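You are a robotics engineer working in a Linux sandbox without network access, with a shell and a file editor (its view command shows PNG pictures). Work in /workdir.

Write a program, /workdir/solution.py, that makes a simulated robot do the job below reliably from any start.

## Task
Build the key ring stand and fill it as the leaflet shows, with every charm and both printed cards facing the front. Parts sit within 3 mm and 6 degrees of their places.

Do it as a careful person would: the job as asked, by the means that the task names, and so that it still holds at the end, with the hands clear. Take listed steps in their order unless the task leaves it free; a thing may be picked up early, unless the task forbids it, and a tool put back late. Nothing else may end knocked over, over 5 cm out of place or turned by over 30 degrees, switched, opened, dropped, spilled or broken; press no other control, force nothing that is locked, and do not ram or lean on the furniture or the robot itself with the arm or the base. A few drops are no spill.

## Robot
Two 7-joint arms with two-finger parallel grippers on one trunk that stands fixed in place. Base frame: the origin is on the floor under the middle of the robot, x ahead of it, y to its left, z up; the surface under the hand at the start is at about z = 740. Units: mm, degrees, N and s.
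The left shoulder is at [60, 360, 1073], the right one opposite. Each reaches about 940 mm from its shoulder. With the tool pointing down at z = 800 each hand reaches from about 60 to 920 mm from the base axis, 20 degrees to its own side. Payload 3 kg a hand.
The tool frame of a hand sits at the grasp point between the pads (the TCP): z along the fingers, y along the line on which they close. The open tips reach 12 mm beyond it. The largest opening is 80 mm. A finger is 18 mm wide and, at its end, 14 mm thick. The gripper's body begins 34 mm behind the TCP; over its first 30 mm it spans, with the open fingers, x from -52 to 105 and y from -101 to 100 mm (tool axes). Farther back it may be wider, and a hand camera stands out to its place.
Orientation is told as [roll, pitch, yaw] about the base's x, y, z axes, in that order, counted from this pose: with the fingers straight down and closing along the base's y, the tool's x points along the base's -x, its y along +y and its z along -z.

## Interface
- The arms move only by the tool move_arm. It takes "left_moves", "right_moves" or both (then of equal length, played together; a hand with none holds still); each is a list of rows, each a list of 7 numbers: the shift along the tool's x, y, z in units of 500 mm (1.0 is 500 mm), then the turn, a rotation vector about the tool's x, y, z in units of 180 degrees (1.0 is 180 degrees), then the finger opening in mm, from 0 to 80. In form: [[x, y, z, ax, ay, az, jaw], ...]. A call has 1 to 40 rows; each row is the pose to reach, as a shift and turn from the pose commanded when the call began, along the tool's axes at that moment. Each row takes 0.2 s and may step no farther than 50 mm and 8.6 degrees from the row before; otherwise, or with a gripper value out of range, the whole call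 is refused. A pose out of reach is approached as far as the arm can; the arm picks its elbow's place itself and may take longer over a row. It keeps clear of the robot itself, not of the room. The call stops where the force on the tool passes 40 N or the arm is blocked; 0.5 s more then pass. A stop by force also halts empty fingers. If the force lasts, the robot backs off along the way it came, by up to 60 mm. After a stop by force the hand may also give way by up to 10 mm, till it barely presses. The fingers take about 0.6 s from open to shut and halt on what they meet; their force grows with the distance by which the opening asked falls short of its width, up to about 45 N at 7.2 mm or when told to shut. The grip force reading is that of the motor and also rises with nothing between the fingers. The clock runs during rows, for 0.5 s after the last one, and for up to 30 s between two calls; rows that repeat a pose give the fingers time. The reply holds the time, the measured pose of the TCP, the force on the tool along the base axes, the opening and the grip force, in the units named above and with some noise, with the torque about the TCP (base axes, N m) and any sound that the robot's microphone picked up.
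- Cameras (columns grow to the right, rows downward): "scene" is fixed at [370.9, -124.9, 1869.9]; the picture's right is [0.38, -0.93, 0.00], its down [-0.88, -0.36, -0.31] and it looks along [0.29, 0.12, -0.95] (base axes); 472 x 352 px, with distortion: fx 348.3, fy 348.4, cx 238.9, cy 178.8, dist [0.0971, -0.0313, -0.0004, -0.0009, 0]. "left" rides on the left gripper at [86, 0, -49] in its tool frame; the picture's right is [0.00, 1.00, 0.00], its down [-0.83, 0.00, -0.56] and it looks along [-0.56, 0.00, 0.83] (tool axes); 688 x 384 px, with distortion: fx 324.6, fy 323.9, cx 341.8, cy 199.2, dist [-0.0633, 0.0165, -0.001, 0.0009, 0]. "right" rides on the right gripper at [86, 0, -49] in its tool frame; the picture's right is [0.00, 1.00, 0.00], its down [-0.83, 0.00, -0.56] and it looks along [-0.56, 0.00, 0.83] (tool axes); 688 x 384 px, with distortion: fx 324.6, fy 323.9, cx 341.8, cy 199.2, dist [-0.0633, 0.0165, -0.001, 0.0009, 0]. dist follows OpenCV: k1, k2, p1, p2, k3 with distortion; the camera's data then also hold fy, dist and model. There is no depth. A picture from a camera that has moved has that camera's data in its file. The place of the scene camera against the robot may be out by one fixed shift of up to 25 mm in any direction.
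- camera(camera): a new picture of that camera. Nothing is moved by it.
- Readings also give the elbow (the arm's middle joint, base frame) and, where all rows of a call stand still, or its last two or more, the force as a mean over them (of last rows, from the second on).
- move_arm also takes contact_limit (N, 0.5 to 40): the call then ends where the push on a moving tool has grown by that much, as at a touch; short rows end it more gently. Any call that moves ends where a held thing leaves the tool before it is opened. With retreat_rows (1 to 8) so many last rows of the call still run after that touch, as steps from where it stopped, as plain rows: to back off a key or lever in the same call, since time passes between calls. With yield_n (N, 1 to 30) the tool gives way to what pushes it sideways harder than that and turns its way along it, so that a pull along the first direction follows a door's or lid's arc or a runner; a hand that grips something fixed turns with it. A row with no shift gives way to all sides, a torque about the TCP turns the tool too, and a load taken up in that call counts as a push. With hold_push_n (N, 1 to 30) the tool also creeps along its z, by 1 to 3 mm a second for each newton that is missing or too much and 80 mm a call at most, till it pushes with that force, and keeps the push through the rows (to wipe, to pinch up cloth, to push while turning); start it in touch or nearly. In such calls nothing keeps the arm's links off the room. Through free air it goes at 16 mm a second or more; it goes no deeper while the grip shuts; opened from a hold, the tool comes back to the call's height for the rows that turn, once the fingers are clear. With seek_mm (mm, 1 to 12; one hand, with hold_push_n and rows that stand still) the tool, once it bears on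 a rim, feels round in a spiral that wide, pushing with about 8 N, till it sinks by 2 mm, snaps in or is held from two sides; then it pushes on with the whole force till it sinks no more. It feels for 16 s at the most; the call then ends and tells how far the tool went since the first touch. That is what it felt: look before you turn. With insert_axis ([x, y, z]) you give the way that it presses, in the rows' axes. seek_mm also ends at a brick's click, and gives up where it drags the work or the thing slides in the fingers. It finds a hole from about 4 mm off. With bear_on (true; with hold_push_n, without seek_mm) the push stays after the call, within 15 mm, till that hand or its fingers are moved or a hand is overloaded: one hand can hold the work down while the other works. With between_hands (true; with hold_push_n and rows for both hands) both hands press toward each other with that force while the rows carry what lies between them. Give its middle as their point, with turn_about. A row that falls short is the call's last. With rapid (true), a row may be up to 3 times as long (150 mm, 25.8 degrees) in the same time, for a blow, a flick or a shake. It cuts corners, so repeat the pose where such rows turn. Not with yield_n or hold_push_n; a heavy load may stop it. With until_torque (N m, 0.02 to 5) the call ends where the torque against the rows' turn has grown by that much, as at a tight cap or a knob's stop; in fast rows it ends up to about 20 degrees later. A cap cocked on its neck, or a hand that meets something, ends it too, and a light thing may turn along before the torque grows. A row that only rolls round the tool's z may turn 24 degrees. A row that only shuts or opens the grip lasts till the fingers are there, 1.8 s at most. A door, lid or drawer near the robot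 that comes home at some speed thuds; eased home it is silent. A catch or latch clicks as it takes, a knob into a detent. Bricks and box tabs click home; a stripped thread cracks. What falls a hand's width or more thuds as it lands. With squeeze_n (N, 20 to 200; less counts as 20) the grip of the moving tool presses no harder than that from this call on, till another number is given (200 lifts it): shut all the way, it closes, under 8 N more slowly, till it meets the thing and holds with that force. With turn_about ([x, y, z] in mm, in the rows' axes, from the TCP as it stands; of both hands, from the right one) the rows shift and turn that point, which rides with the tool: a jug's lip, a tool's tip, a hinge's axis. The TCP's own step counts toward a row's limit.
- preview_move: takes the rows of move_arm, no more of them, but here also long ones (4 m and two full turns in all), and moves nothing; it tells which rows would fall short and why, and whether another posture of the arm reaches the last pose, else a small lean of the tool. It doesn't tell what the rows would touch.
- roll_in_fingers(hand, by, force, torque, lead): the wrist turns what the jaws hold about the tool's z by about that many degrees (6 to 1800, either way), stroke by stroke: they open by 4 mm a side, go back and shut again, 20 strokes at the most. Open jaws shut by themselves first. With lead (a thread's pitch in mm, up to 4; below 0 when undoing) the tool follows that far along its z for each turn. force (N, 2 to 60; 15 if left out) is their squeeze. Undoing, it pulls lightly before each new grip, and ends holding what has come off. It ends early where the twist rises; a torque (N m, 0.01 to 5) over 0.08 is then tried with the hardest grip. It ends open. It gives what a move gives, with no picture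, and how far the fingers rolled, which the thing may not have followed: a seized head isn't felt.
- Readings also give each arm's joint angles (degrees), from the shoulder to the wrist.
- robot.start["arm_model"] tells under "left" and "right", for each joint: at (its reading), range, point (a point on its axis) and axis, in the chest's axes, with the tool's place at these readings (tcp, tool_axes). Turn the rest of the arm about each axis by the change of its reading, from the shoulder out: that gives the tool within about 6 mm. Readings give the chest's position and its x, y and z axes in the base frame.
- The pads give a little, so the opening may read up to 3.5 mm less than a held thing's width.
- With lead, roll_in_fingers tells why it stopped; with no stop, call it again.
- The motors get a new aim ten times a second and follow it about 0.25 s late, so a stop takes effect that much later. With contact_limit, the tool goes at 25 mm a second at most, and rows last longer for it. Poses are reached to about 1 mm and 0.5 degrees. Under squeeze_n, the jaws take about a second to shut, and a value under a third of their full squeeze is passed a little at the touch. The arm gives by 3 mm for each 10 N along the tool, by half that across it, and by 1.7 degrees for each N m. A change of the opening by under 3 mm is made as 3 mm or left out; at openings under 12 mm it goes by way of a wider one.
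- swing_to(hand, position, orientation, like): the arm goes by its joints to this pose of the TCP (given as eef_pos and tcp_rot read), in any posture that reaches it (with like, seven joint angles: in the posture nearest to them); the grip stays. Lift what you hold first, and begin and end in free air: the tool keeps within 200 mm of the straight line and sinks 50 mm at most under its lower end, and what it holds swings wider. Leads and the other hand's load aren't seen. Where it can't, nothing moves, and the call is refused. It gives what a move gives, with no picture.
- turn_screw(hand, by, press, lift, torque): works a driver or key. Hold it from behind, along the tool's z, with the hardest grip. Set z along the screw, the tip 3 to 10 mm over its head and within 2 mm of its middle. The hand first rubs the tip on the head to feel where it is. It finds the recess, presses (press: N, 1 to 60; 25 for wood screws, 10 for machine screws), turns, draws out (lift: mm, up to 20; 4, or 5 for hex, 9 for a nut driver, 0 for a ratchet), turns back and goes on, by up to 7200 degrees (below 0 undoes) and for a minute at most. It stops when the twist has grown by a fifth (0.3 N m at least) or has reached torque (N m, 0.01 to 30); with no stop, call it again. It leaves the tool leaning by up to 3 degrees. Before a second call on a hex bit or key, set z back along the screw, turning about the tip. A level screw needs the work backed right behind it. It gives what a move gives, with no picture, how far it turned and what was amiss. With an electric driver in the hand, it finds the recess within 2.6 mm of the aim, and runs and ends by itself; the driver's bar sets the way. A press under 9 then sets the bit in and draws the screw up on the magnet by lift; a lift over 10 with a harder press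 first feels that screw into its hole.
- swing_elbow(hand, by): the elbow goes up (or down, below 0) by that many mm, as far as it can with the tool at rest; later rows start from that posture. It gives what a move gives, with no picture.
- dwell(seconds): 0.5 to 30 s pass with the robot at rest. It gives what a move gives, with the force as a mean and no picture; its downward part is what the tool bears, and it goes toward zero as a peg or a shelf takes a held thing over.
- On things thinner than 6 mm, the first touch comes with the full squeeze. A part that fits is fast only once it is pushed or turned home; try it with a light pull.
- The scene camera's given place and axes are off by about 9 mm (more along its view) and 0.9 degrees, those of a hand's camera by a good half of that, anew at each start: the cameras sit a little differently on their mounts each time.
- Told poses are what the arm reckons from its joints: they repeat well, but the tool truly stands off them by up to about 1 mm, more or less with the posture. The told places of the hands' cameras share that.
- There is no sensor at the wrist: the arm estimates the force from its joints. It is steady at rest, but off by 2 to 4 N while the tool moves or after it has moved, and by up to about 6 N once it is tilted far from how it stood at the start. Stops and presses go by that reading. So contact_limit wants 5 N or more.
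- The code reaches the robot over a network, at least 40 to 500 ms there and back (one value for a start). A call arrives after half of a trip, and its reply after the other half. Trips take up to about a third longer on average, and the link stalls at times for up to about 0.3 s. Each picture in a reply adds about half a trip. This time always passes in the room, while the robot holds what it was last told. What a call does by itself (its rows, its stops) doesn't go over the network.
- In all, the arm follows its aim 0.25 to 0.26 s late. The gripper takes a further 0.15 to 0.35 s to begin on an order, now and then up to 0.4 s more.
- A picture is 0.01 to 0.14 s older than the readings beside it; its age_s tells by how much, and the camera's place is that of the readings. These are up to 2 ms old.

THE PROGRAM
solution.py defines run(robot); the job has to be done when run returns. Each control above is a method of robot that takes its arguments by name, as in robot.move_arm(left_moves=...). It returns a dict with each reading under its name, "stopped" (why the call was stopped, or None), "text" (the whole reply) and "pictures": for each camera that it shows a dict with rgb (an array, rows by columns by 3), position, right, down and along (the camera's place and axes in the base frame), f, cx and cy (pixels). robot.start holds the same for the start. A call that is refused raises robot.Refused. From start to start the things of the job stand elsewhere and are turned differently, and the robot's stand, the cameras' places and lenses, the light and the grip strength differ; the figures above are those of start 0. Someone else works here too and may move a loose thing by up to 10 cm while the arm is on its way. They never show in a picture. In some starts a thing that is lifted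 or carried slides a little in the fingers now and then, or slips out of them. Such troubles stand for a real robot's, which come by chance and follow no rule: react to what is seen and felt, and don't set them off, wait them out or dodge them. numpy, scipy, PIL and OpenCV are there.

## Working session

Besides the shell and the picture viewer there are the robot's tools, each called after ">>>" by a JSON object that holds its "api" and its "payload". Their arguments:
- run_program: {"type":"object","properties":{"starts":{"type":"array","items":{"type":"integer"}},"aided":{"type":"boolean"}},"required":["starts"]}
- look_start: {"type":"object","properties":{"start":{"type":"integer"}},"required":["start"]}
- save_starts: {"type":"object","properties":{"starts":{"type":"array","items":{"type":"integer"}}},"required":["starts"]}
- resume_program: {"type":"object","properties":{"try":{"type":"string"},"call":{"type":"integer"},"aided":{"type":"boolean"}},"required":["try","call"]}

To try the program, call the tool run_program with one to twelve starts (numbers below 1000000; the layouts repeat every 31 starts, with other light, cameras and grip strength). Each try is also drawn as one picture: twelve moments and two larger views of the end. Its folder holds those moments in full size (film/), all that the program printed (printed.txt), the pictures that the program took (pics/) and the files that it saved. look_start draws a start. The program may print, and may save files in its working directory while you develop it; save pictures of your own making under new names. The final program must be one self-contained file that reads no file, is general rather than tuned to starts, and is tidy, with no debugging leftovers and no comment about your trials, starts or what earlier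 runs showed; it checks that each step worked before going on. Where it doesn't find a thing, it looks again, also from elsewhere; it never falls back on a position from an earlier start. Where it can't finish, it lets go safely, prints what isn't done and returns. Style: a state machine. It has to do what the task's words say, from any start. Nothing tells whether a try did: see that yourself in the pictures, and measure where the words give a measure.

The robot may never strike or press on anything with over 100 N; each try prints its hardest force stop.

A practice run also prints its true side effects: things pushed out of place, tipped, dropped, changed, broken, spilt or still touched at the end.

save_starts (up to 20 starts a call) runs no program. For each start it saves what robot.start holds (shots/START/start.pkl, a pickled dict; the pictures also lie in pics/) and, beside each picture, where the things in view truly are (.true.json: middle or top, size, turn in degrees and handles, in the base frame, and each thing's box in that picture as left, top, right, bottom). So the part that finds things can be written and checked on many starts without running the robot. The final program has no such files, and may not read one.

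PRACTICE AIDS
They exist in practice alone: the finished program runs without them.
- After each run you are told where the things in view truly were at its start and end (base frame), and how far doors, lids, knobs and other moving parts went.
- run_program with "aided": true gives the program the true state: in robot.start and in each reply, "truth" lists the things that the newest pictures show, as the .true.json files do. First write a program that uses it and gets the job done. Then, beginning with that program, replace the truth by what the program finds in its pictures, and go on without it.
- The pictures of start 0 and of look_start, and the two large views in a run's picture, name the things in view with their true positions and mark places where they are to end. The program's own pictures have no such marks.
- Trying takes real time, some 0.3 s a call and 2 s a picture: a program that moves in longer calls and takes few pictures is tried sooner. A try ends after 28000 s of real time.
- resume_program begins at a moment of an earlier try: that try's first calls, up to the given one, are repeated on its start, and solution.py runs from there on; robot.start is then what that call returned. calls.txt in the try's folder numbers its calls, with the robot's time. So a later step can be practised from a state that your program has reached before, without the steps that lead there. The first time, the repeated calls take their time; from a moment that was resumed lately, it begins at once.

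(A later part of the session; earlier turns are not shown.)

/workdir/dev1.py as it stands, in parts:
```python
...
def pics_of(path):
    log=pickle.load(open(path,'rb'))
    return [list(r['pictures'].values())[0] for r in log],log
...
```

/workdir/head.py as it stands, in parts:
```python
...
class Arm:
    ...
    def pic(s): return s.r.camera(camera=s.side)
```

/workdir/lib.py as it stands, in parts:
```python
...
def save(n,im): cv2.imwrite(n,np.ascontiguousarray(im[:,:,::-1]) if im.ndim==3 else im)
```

View /workdir/start0/pics/000_scene.png

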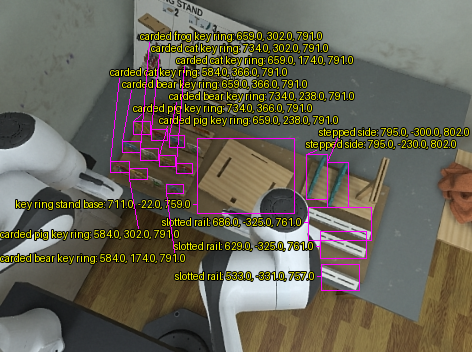

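View /workdir/runs/010_start9/film.png

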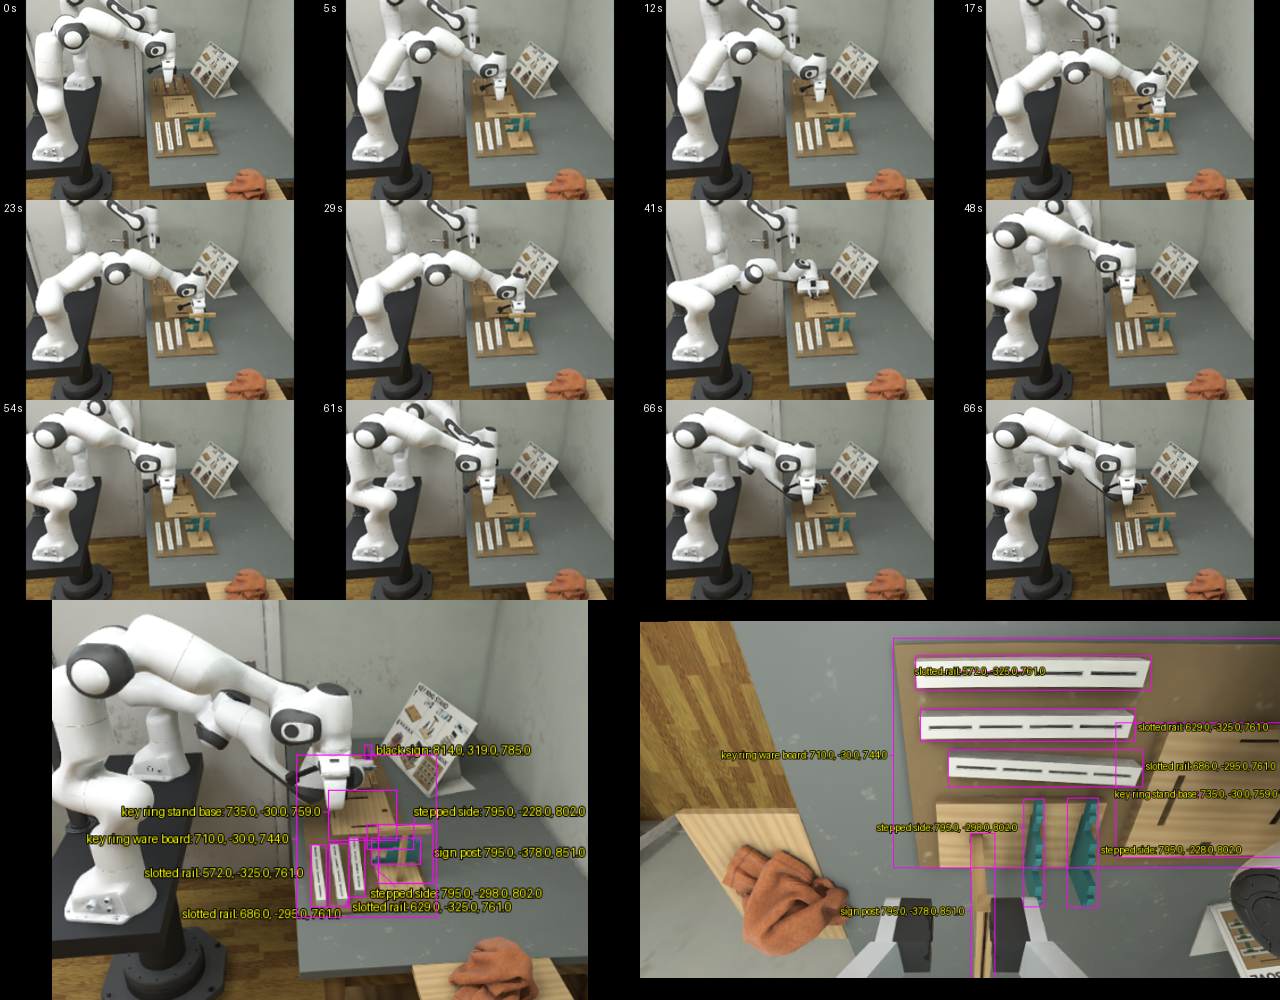

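```bash
cd /workdir; cat > ik.py <<'EOF'
import numpy as np, pickle
from scipy.spatial.transform import Rotation as Rot
from scipy.optimize import least_squares
R0=np.diag([-1.,1.,-1.])
def rpy(r,p,y): return Rot.from_euler('xyz',[r,p,y],degrees=True).as_matrix()@R0
D=pickle.load(open('/workdir/shots/0/start.pkl','rb'))
def fk(side,q):
    m=D['arm_model'][side];R=np.eye(3);t=np.array([0,0,1073.]);P=[]
    for a,p,q0,qi in zip(m['axis'],m['point'],m['at'],q):
        p=np.array(p);a=np.array(a)/np.linalg.norm(a);P.append(R@p+t)
        Ri=Rot.from_rotvec(a*(qi-q0),degrees=True).as_matrix();t=t+R@(p-Ri@p);R=R@Ri
    return R@m['tcp']+t,R@np.array(m['tool_axes']).T,np.array(P)
def ik(side,p,R,q0,fix=None):
    m=D['arm_model'][side];lo,hi=np.array(m['range']).T
    def f(q):
        t,Rq,P=fk(side,q);r=[*(t-p),*(Rot.from_matrix(R.T@Rq).as_rotvec(degrees=True)*5),*((q-q0)*.002)]
        if fix: r.append(q[fix[0]]-fix[1])
        return r
    o=least_squares(f,np.clip(q0,lo+1,hi-1),bounds=(lo,hi));return o.x,np.linalg.norm(o.fun[:6])
if __name__=='__main__':
    np.set_printoptions(precision=0,suppress=True,linewidth=160)
    print(fk('left',[51.2,85.2,-44.5,26.3,-14.1,113.9,116.5])[0])
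    for name,e,q7 in (('top',[0,68,90],100),('below',[0,-68,-90],-70)):
      for p in ([670,25,876],[718,25,924],[670,130,876],[670,-20,876]):
        print(name,p)
        for j3 in (-60,-40,-20,0,20,40):
            q,err=ik('left',np.array(p,float),rpy(*e),np.array([0,30,j3,100,60,90,q7.__float__()]),fix=(2,j3))
            print('  ',j3,q,'err %.1f'%err,'elbow',fk('left',q)[2][3],'wrist',fk('left',q)[2][4])
EOF
python ik.py
python - <<'EOF'
import json,glob,pickle,numpy as np
for s in range(31):
    T={}
    for f in glob.glob(f'/workdir/shots/{s}/pics/*.true.json'):
        for t in json.load(open(f))['things']: T[(t['name'],tuple(t['centre']))]=t
    d=pickle.load(open(f'/workdir/shots/{s}/start.pkl','rb'))
    o=lambda n:' '.join('(%d,%d,%d|%d,%d)'%(*t['centre'],t['yaw'],t['tilt']) for t in T.values() if n in t['name'])
    print(s,'B',o('stand base'),'R',o('rail'),'P',o('post'),'S',o('black sign'),o('price'), np.round(d['left_eef_pos']),np.round(d['right_eef_pos']))
EOF
```

```text
[679.  70. 896.]
top [670, 25, 876]
   -60 [ 64.  63. -60. 102. 124.  97.  51.] err 0.0 elbow [ 258.  123. 1180.] wrist [ 602.  196. 1005.]
   -40 [ 49.  49. -40. 101. 108.  83.  45.] err 0.0 elbow [ 283.  183. 1232.] wrist [ 607.  194. 1011.]
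   -20 [ 33.  43. -20. 100.  98.  72.  43.] err 0.0 elbow [ 302.  235. 1253.] wrist [ 610.  193. 1013.]
   0 [ 17.  41.   0. 100.  88.  63.  43.] err 0.0 elbow [ 317.  282. 1259.] wrist [ 610.  193. 1013.]
   20 [  0.  43.  20. 100.  78.  53.  44.] err 0.0 elbow [ 331.  330. 1253.] wrist [ 609.  193. 1012.]
   40 [-16.  49.  40. 102.  64.  42.  48.] err 0.0 elbow [ 344.  384. 1233.] wrist [ 605.  195. 1009.]
top [718, 25, 924]
   -60 [ 58.  62. -60.  92. 121.  96.  57.] err 0.0 elbow [ 280.  146. 1185.] wrist [ 644.  199. 1046.]
   -40 [ 45.  50. -40.  91. 105.  83.  53.] err 0.0 elbow [ 297.  198. 1228.] wrist [ 648.  197. 1051.]
   -20 [ 31.  44. -20.  91.  94.  73.  52.] err 0.0 elbow [ 311.  244. 1247.] wrist [ 649.  196. 1052.]
   0 [16. 42.  0. 91. 83. 64. 52.] err 0.0 elbow [ 323.  287. 1252.] wrist [ 649.  197. 1052.]
   20 [ 0. 44. 20. 91. 72. 55. 54.] err 0.0 elbow [ 335.  331. 1247.] wrist [ 647.  197. 1050.]
   40 [-15.  50.  40.  92.  57.  46.  58.] err 0.0 elbow [ 347.  380. 1228.] wrist [ 643.  200. 1045.]
top [670, 130, 876]
   -60 [ 55.  60. -60. 106. 115. 104.  44.] err 0.0 elbow [ 289.  162. 1195.] wrist [ 609.  298. 1012.]
   -40 [ 40.  46. -40. 105. 100.  89.  40.] err 0.0 elbow [ 303.  227. 1246.] wrist [ 613.  297. 1016.]
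   -20 [ 23.  40. -20. 105.  90.  78.  40.] err 0.0 elbow [ 311.  282. 1266.] wrist [ 614.  296. 1017.]
   0 [  7.  38.   0. 105.  81.  69.  40.] err 0.0 elbow [ 317.  331. 1272.] wrist [ 613.  297. 1016.]
   20 [-11.  40.  20. 105.  72.  60.  42.] err 0.0 elbow [ 322.  380. 1267.] wrist [ 611.  297. 1014.]
   40 [-27.  46.  40. 107.  59.  49.  47.] err 0.0 elbow [ 325.  437. 1247.] wrist [ 606.  299. 1010.]
top [670, -20, 876]
   -60 [ 66.  65. -60.  99. 127.  94.  54.] err 0.0 elbow [ 247.  110. 1170.] wrist [ 599.  153. 1001.]
   -40 [ 53.  51. -40.  98. 112.  80.  48.] err 0.0 elbow [ 276.  165. 1222.] wrist [ 605.  150. 1008.]
   -20 [ 37.  45. -20.  97. 100.  69.  45.] err 0.0 elbow [ 298.  215. 1244.] wrist [ 607.  149. 1011.]
   0 [21. 43.  0. 97. 91. 60. 45.] err 0.0 elbow [ 317.  261. 1249.] wrist [ 608.  148. 1012.]
   20 [ 5. 45. 20. 97. 80. 50. 45.] err 0.0 elbow [ 334.  307. 1243.] wrist [ 607.  149. 1011.]
   40 [-10.  51.  40.  98.  66.  39.  49.] err 0.0 elbow [ 350.  360. 1222.] wrist [ 604.  150. 1007.]
below [670, 25, 876]
   -60 [  64.   63.  -60.  102.  124.   97. -129.] err 0.0 elbow [ 258.  123. 1180.] wrist [ 602.  196. 1005.]
   -40 [  49.   49.  -40.  101.  108.   83. -135.] err 0.0 elbow [ 283.  183. 1233.] wrist [ 607.  194. 1011.]
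   -20 [  33.   43.  -20.  100.   98.   72. -137.] err 0.0 elbow [ 302.  235. 1253.] wrist [ 610.  193. 1013.]
   0 [  17.   41.    0.  100.   88.   63. -137.] err 0.0 elbow [ 317.  282. 1259.] wrist [ 610.  193. 1013.]
   20 [   0.   43.   20.  100.   78.   53. -136.] err 0.0 elbow [ 331.  330. 1253.] wrist [ 609.  193. 1012.]
   40 [ -16.   49.   40.  102.   64.   42. -132.] err 0.0 elbow [ 344.  384. 1233.] wrist [ 605.  195. 1009.]
below [718, 25, 924]
   -60 [  58.   62.  -60.   92.  121.   96. -123.] err 0.0 elbow [ 280.  146. 1185.] wrist [ 644.  199. 1046.]
   -40 [  45.   50.  -40.   91.  105.   83. -127.] err 0.0 elbow [ 297.  198. 1228.] wrist [ 648.  197. 1051.]
   -20 [  31.   44.  -20.   91.   94.   73. -128.] err 0.0 elbow [ 311.  244. 1247.] wrist [ 649.  196. 1052.]
   0 [  16.   42.    0.   91.   83.   64. -128.] err 0.0 elbow [ 323.  287. 1252.] wrist [ 649.  197. 1052.]
   20 [   0.   44.   20.   91.   72.   55. -126.] err 0.0 elbow [ 335.  331. 1247.] wrist [ 647.  197. 1050.]
   40 [ -15.   50.   40.   92.   57.   46. -122.] err 0.0 elbow [ 347.  380. 1229.] wrist [ 643.  199. 1045.]
below [670, 130, 876]
   -60 [  55.   60.  -60.  106.  115.  104. -136.] err 0.0 elbow [ 289.  162. 1195.] wrist [ 609.  298. 1012.]
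   -40 [  40.   46.  -40.  105.  100.   89. -140.] err 0.0 elbow [ 303.  227. 1246.] wrist [ 613.  297. 1016.]
   -20 [  23.   40.  -20.  105.   90.   78. -140.] err 0.0 elbow [ 311.  282. 1266.] wrist [ 614.  296. 1017.]
   0 [   7.   38.    0.  105.   81.   69. -140.] err 0.0 elbow [ 317.  331. 1272.] wrist [ 613.  297. 1016.]
   20 [ -11.   40.   20.  106.   72.   60. -138.] err 0.0 elbow [ 322.  380. 1267.] wrist [ 611.  297. 1014.]
   40 [ -27.   46.   40.  107.   59.   49. -133.] err 0.0 elbow [ 325.  437. 1247.] wrist [ 606.  299. 1010.]
below [670, -20, 876]
   -60 [  67.   65.  -60.   99.  127.   94. -126.] err 0.0 elbow [ 247.  110. 1170.] wrist [ 599.  153. 1001.]
   -40 [  53.   51.  -40.   98.  112.   80. -132.] err 0.0 elbow [ 276.  165. 1222.] wrist [ 605.  150. 1008.]
   -20 [  37.   45.  -20.   97.  100.   69. -135.] err 0.0 elbow [ 298.  215. 1244.] wrist [ 607.  149. 1011.]
   0 [  21.   43.    0.   97.   91.   60. -135.] err 0.0 elbow [ 316.  261. 1249.] wrist [ 608.  148. 1012.]
   20 [   5.   45.   20.   97.   80.   50. -135.] err 0.0 elbow [ 334.  307. 1244.] wrist [ 607.  149. 1011.]
   40 [ -10.   51.   40.   98.   66.   39. -131.] err 0.0 elbow [ 350.  360. 1222.] wrist [ 604.  150. 1007.]
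0 B (711,-22,759|81,0) R (533,-331,757|90,27) (629,-325,761|-90,0) (686,-325,761|-90,0) P  S   [ 456.  279. 1085.] [ 496. -150. 1087.]
1 B (735,-30,759|-90,0) R (540,-67,760|80,14) (629,-325,761|-90,0) (686,-325,761|-90,0) P  S   [ 512.  262. 1026.] [ 511. -166. 1071.]
2 B (735,-30,759|-90,0) R (558,-229,761|-85,0) (629,-325,761|-90,0) (686,-325,761|-90,0) P  S   [ 502.  251. 1006.] [ 521. -159. 1095.]
3 B (713,-72,759|-7,0) R (626,-328,761|-90,0) (679,-375,761|-90,0) (736,-375,761|-90,0) P  S   [ 496.  233. 1027.] [ 622. -148. 1083.]
4 B (646,-52,759|179,0) R (572,-325,761|-90,0) (629,-325,761|-90,0) (686,-325,761|-90,0) P  S   [507. 371. 992.] [ 538. -199. 1095.]
5 B (717,16,759|14,0) R (533,-166,756|90,26) (629,-275,761|-90,0) (686,-275,761|-90,0) P  S   [431. 348. 994.] [ 668. -174.  999.]
6 B (733,-63,759|-89,0) R (572,-325,761|-90,0) (629,-325,761|-90,0) (686,-325,761|-90,0) P  S   [ 552.  314. 1034.] [ 494. -180. 1059.]
7 B (701,-18,759|-164,0) R (572,-325,761|-90,0) (629,-325,761|-90,0) (677,-333,761|-90,0) P  S   [ 513.  324. 1012.] [ 648. -213. 1062.]
8 B (723,-91,759|-97,0) R (613,-379,761|-100,0) (679,-375,761|-90,0) (736,-375,761|-90,0) P  S   [ 504.  253. 1040.] [ 502. -133. 1034.]
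9 B (735,-30,759|-90,0) R (572,-325,761|-90,0) (629,-325,761|-90,0) (686,-295,761|-94,0) P  S   [ 573.  294. 1043.] [ 628. -174. 1038.]
10 B (735,-30,759|-90,0) R (567,-248,761|86,0) (629,-325,761|-90,0) (680,-357,761|92,0) P  S   [ 480.  248. 1070.] [ 526. -119. 1032.]
11 B (705,-56,759|5,0) R (572,-325,761|-90,0) (629,-325,761|-90,0) (686,-325,761|-90,0) P  S   [ 495.  314. 1087.] [ 499. -129. 1037.]
12 B (728,-59,759|9,0) R (572,-375,761|-90,0) (629,-375,761|-90,0) (686,-375,761|-90,0) P  S   [ 605.  291. 1097.] [ 542. -220. 1022.]
13 B (768,-1,759|173,0) R (617,-304,761|-99,0) (679,-275,761|-90,0) (736,-275,761|-90,0) P  S   [ 526.  396. 1052.] [ 603. -111. 1022.]
14 B (722,-40,759|-169,0) R (572,-325,761|-90,0) (629,-325,761|-90,0) (686,-325,761|-90,0) P  S   [ 483.  236. 1063.] [ 506. -106. 1045.]
15 B (660,-18,759|-178,0) R (572,-325,761|-90,0) (629,-325,761|-90,0) (686,-325,761|-90,0) P  S   [ 488.  356. 1086.] [ 664. -123. 1021.]
16 B (735,-30,759|-90,0) R (564,-216,761|-97,0) (633,-359,761|93,0) (686,-325,761|-90,0) P  S   [ 468.  309. 1040.] [ 626. -190.  992.]
17 B (785,-30,759|-90,0) R (599,-236,761|-84,0) (679,-325,761|-90,0) (736,-325,761|-90,0) P  S   [ 552.  276. 1003.] [ 655. -151. 1090.]
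18 B (741,14,759|-103,0) R (608,-310,761|-81,0) (679,-275,761|-90,0) (736,-275,761|-90,0) P  S   [ 534.  304. 1033.] [ 642. -121. 1033.]
19 B (635,-62,758|0,1) R (572,-375,761|-90,0) (629,-375,761|-90,0) (686,-375,761|-90,0) P  S   [ 551.  284. 1022.] [ 617. -174. 1079.]
20 B (707,-9,759|88,0) R (559,-275,761|-99,0) (620,-320,761|-91,0) (677,-321,761|-91,0) P  S   [ 526.  319. 1056.] [ 661. -228. 1049.]
21 B (714,-34,759|84,0) R (558,-357,761|103,0) (629,-325,761|-90,0) (686,-325,761|-90,0) P  S   [ 534.  395. 1026.] [ 530. -193. 1052.]
22 B (687,-3,759|-14,0) R (549,-326,761|105,0) (634,-387,761|-94,0) (686,-325,761|-90,0) P  S   [ 419.  306. 1039.] [ 645. -139. 1074.]
23 B (732,-56,759|175,0) R (572,-325,761|-90,0) (629,-325,761|-90,0) (686,-325,761|-90,0) P  S   [ 458.  233. 1068.] [ 547. -144. 1027.]
24 B (735,20,759|-90,0) R (572,-275,761|-90,0) (629,-275,761|-90,0) (686,-275,761|-90,0) P  S   [466. 291. 998.] [ 482.  -57. 1027.]
25 B (729,-55,759|87,0) R (622,-325,761|-90,0) (679,-325,761|-90,0) (736,-325,761|-90,0) P  S   [ 454.  317. 1007.] [ 671. -151. 1010.]
26 B (685,-22,759|106,0) R (572,-325,761|-90,0) (617,-343,761|91,0) (690,-366,761|-90,0) P  S   [ 447.  294. 1028.] [ 596. -187. 1063.]
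27 B (735,-30,759|-90,0) R (577,-282,761|-84,0) (629,-325,761|-90,0) (686,-325,761|-90,0) P  S   [ 549.  339. 1032.] [ 526. -101. 1065.]
28 B (735,-25,759|-90,0) R (571,-320,761|-90,0) (628,-320,761|-90,0) (685,-320,761|-90,0) P  S   [ 435.  316. 1035.] [ 479.  -76. 1056.]
29 B (735,-30,759|-90,0) R (570,-253,761|97,0) (629,-325,761|-90,0) (686,-325,761|-90,0) P  S   [ 430.  297. 1042.] [ 582. -151. 1070.]
30 B (735,-30,759|-90,0) R (564,-306,761|-100,0) (629,-325,761|-90,0) (686,-325,761|-90,0) P  S   [ 572.  280. 1094.] [ 554. -171. 1062.]
```

```bash
cd /workdir; ls runs/010_start9/pics; python - <<'EOF'
from dev1 import *
import glob
a=[cv2.imread(f) for f in sorted(glob.glob('runs/010_start9/pics/*left.png'))]
P,log=pics_of('runs/008_start15/log.pkl')
ims=[a[-2][:,:,::-1],a[-1][:,:,::-1]]+[P[i]['rgb'] for i in (2,11,22,24,27,29)]
save('v/a.png',np.vstack([np.hstack(ims[i:i+2]) for i in range(0,8,2)]))
EOF
```

```text
000_left.json
000_left.png
000_right.json
000_right.png
000_scene.json
000_scene.png
048_left.json
048_left.png
054_left.json
054_left.png
```

View /workdir/v/a.png

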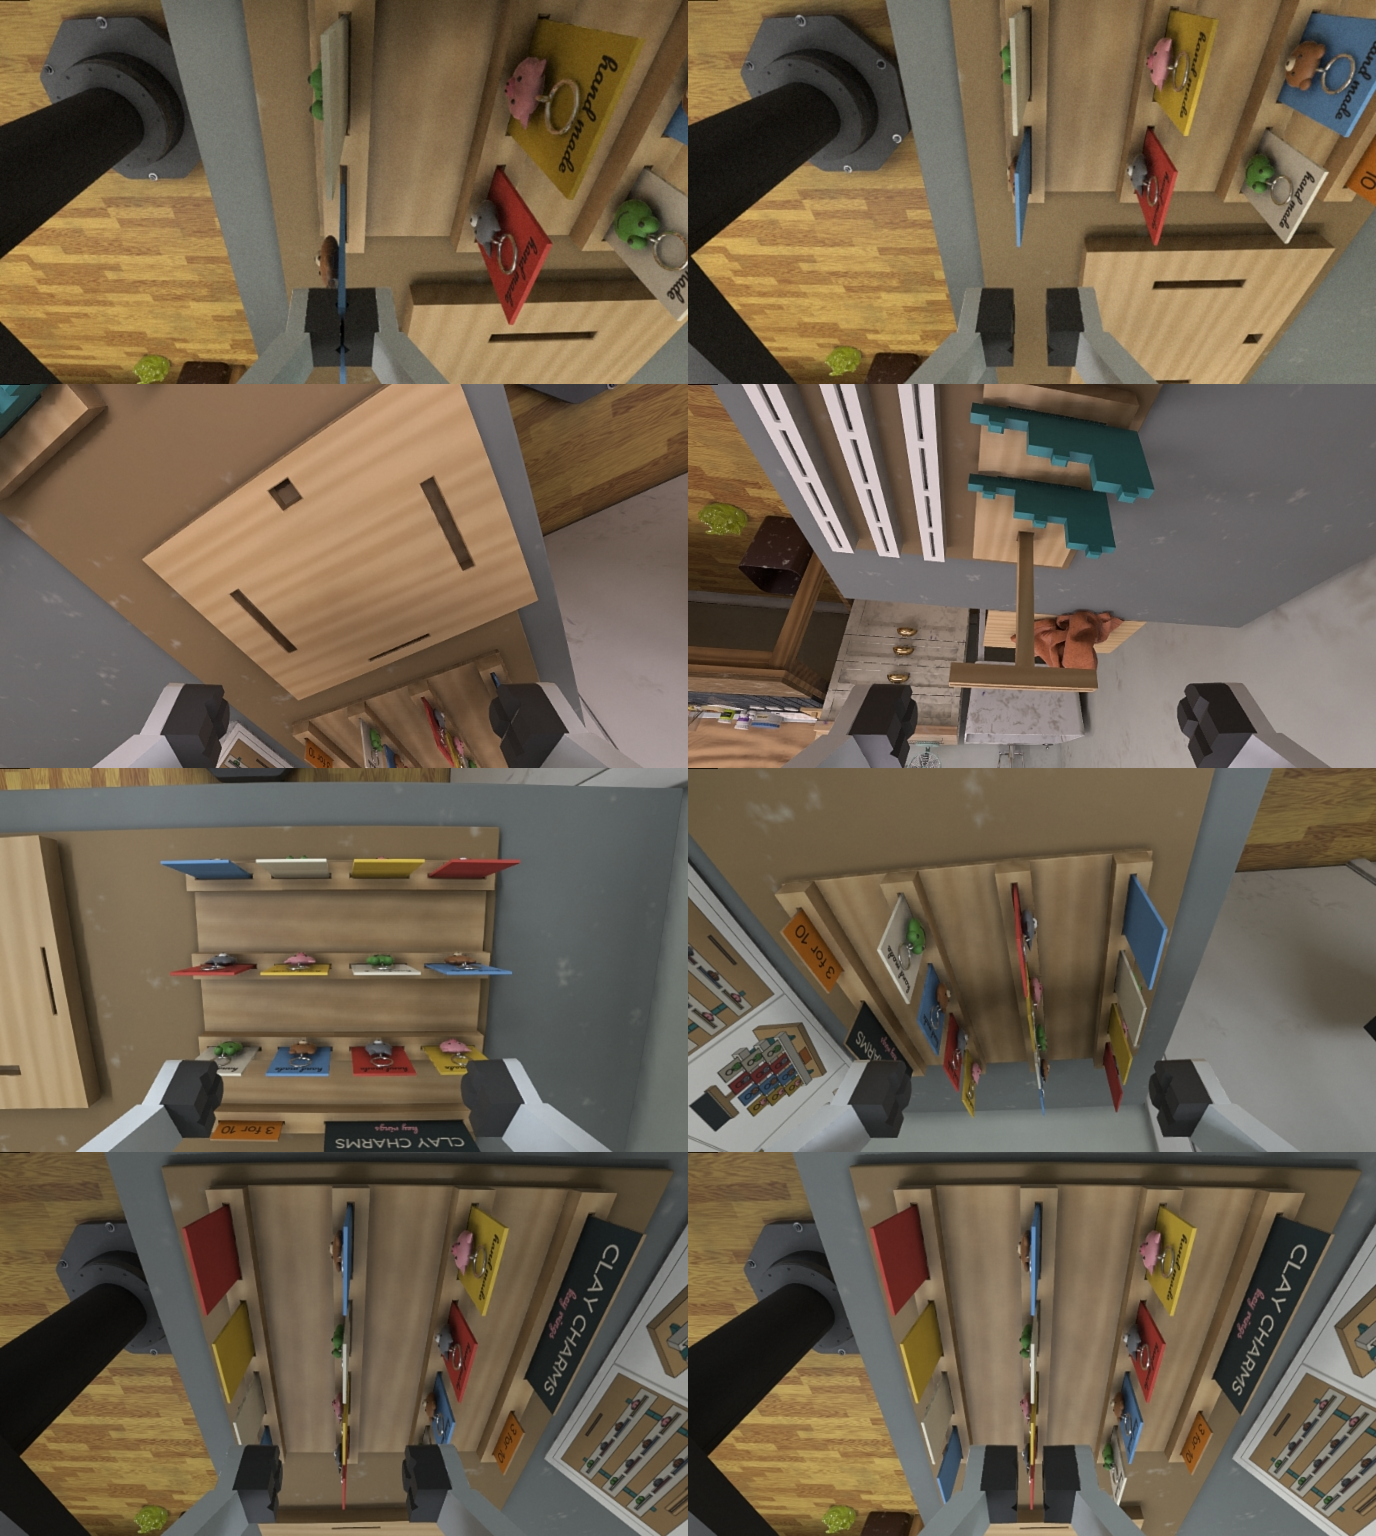

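```bash
cd /workdir; mkdir -p src; cat > src/a_geometry.py <<'EOF'
"""Builds the key ring stand and fills it in the order of the leaflet.

The hand cameras are calibrated on the kit, and every part is measured by fitting its edges just
before it is taken and just before it is set in. Units: mm, degrees; poses are 4 x 4 matrices.
"""
import itertools
from dataclasses import dataclass

import cv2
import numpy as np
from scipy.ndimage import gaussian_filter1d
from scipy.optimize import linear_sum_assignment
from scipy.spatial.transform import Rotation


# ------------------------------------------------------------------------------------ geometry

def pose(x=0.0, y=0.0, z=0.0, roll=0.0, pitch=0.0, yaw=0.0):
    matrix = np.eye(4)
    matrix[:3, :3] = Rotation.from_euler("xyz", [roll, pitch, yaw], degrees=True).as_matrix()
    matrix[:3, 3] = x, y, z
    return matrix


def from_vector(vector):
    """The pose made of a shift and a rotation vector."""
    matrix = pose(*vector[:3])
    matrix[:3, :3] = Rotation.from_rotvec(vector[3:], degrees=True).as_matrix()
    return matrix


def to_vector(matrix):
    return np.r_[matrix[:3, 3], Rotation.from_matrix(matrix[:3, :3]).as_rotvec(degrees=True)]


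inv = np.linalg.inv
DOWNWARD = np.diag([-1.0, 1.0, -1.0, 1.0])


def tool(x=0.0, y=0.0, z=0.0, roll=0.0, pitch=0.0, yaw=0.0):
    """A pose of the tool, counted from fingers straight down."""
    return pose(x, y, z, roll, pitch, yaw) @ DOWNWARD


def raised(matrix, by):
    return pose(z=by) @ matrix


def apply(matrix, points):
    return points @ matrix[:3, :3].T + matrix[:3, 3]


def heading(matrix):
    return np.degrees(np.arctan2(matrix[1, 0], matrix[0, 0]))


def wrapped(angle):
    return (angle + 180) % 360 - 180


def unit(vectors):
    return vectors / (np.linalg.norm(vectors, axis=-1, keepdims=True) + 1e-12)


def box(x, y, z):
    """Low and high corner of a box; a single number is a half width about zero."""
    return np.array([(-span, span) if np.isscalar(span) else span for span in (x, y, z)], float).T


class Solids:
    """A set of boxes in the base frame, for tests of sight and of clearance."""

    def __init__(self, placed_boxes):
        frames = np.array([frame for frame, boxes in placed_boxes for _ in boxes]).reshape(-1, 4, 4)
        corners = np.array([b for _, boxes in placed_boxes for b in boxes]).reshape(-1, 2, 3)
        self.axes = frames[:, :3, :3]
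        self.half = (corners[:, 1] - corners[:, 0]) / 2
        self.centre = np.einsum("nij,nj->ni", self.axes, corners.mean(1)) + frames[:, :3, 3]

    def hide(self, points, eye):
        """Which of the points cannot be seen from the eye."""
        start = np.einsum("nji,nj->ni", self.axes, eye - self.centre)
        rays = np.einsum("nji,pj->pni", self.axes, points - eye, optimize=True) + 1e-9
        middle, spread = -start / rays, self.half / np.abs(rays)
        enter, leave = (middle - spread).max(2), (middle + spread).min(2)
        return ((enter < leave) & (enter < 1) & (enter > 0)).any(1)

    def clearance(self, other):
        """A lower bound of the distance between the two sets; below zero where they overlap."""
        offset = other.centre[None] - self.centre[:, None]
        turn = np.abs(np.einsum("aji,bjk->abik", self.axes, other.axes, optimize=True))
        mine = (np.abs(np.einsum("aji,abj->abi", self.axes, offset)) - self.half[:, None]
                - np.einsum("abik,bk->abi", turn, other.half))
        theirs = (np.abs(np.einsum("bji,abj->abi", other.axes, offset)) - other.half[None]
                  - np.einsum("abik,ai->abk", turn, self.half))
        return np.maximum(mine.max(2), theirs.max(2)).min(initial=np.inf)


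class Shape:
    """A rigid thing made of boxes less holes, with points strung along its sharp edges.

    Lumps take up room and block the view, but have no edges worth measuring.
    """

    def __init__(self, boxes, holes=(), lumps=(), spacing=3.0):
        self.boxes, self.holes, self.bulk = list(boxes), list(holes), [*boxes, *lumps]
        strands = [self._strand(corners, axis, ends, spacing, is_hole)
                   for group, is_hole in ((self.boxes, False), (self.holes, True))
                   for corners in group for axis in range(3)
                   for ends in itertools.product((0, 1), repeat=2)]
        self.points, self.along, self.normals, self.widths = map(np.concatenate, zip(*strands))

    def contains(self, points):
        def within(group):
            return sum((((points > low) & (points < high)).all(-1) for low, high in group), False)
        return (within(self.boxes) > 0) & (within(self.holes) == 0)

    def _strand(self, corners, axis, ends, spacing, is_hole):
        """Points of one box edge, its direction, and the normals and widths of its two faces."""
        across = [k for k in range(3) if k != axis]
        low, high = corners[:, axis]
        count = max(3, int((high - low) / spacing))
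        points = np.zeros((count, 3))
        points[:, axis] = low + (np.arange(count) + 1) / (count + 1) * (high - low)
        points[:, across] = corners[ends, across]
        sides = np.array(list(itertools.product((-1, 1), repeat=2)))[:, :, None] * np.eye(3)[across]
        filled = self.contains(points[:, None] + 0.05 * sides.sum(1))
        sharp = filled.sum(1) == 1
        points, inward = points[sharp], sides[filled[sharp].argmax(1)]
        widths = np.full((len(points), 2), np.inf)
        if not is_hole:
            steps = np.arange(0.25, 40, 0.5)[:, None]
            for face in (0, 1):
                line = (points + 0.05 * inward[:, face])[:, None] + steps * inward[:, None, 1 - face]
                widths[:, face] = 0.5 * np.cumprod(self.contains(line), axis=1).sum(1)
        return points, np.tile(np.eye(3)[axis], (len(points), 1)), -inward, widths


EOF
cat > dev_tail_survey.py <<'EOF'
def run(robot):
    log=[robot.start]
    L=Arm(robot,'left');R=Arm(robot,'right')
    def both(pl,el,pr,er):
        n=int(max(np.ceil(np.linalg.norm(np.array(p)-s.p)/45) for s,p in ((L,pl),(R,pr))))
        n=int(max(1,n,*(np.ceil(np.linalg.norm(np.array(e)-s.e)/8) for s,e in ((L,el),(R,er)))))
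        mv={}
        for s,p,e in ((L,pl,el),(R,pr,er)):
            p=np.array(p,float);e=np.array(e,float);Rs=rpy(*s.e);rows=[]
            for k in range(1,n+1):
                rv=Rot.from_matrix(Rs.T@rpy(*(s.e+(e-s.e)*k/n))).as_rotvec(degrees=True)
                rows.append([float(v) for v in (*(Rs.T@(p-s.p)*k/n/500),*(rv/180),12)])
            mv[s.side+'_moves']=rows+[rows[-1]];s.p=p;s.e=e
        r=robot.move_arm(**mv)
        if r['stopped'] or 'reach' in r['text']: print(r['text'])
        log.append(L.pic());log.append(R.pic())
    both([540,250,1040],[0,0,0],[540,-290,1040],[0,0,0])
    for y in (70,-10,-90,-170):
        both([690,150,1010],[0,0,y],[690,-200,1010],[0,0,-y])
    pickle.dump(log,open('log.pkl','wb'))
EOF
cat head.py dev_tail_survey.py > solution.py
```

```text
(no output)
```

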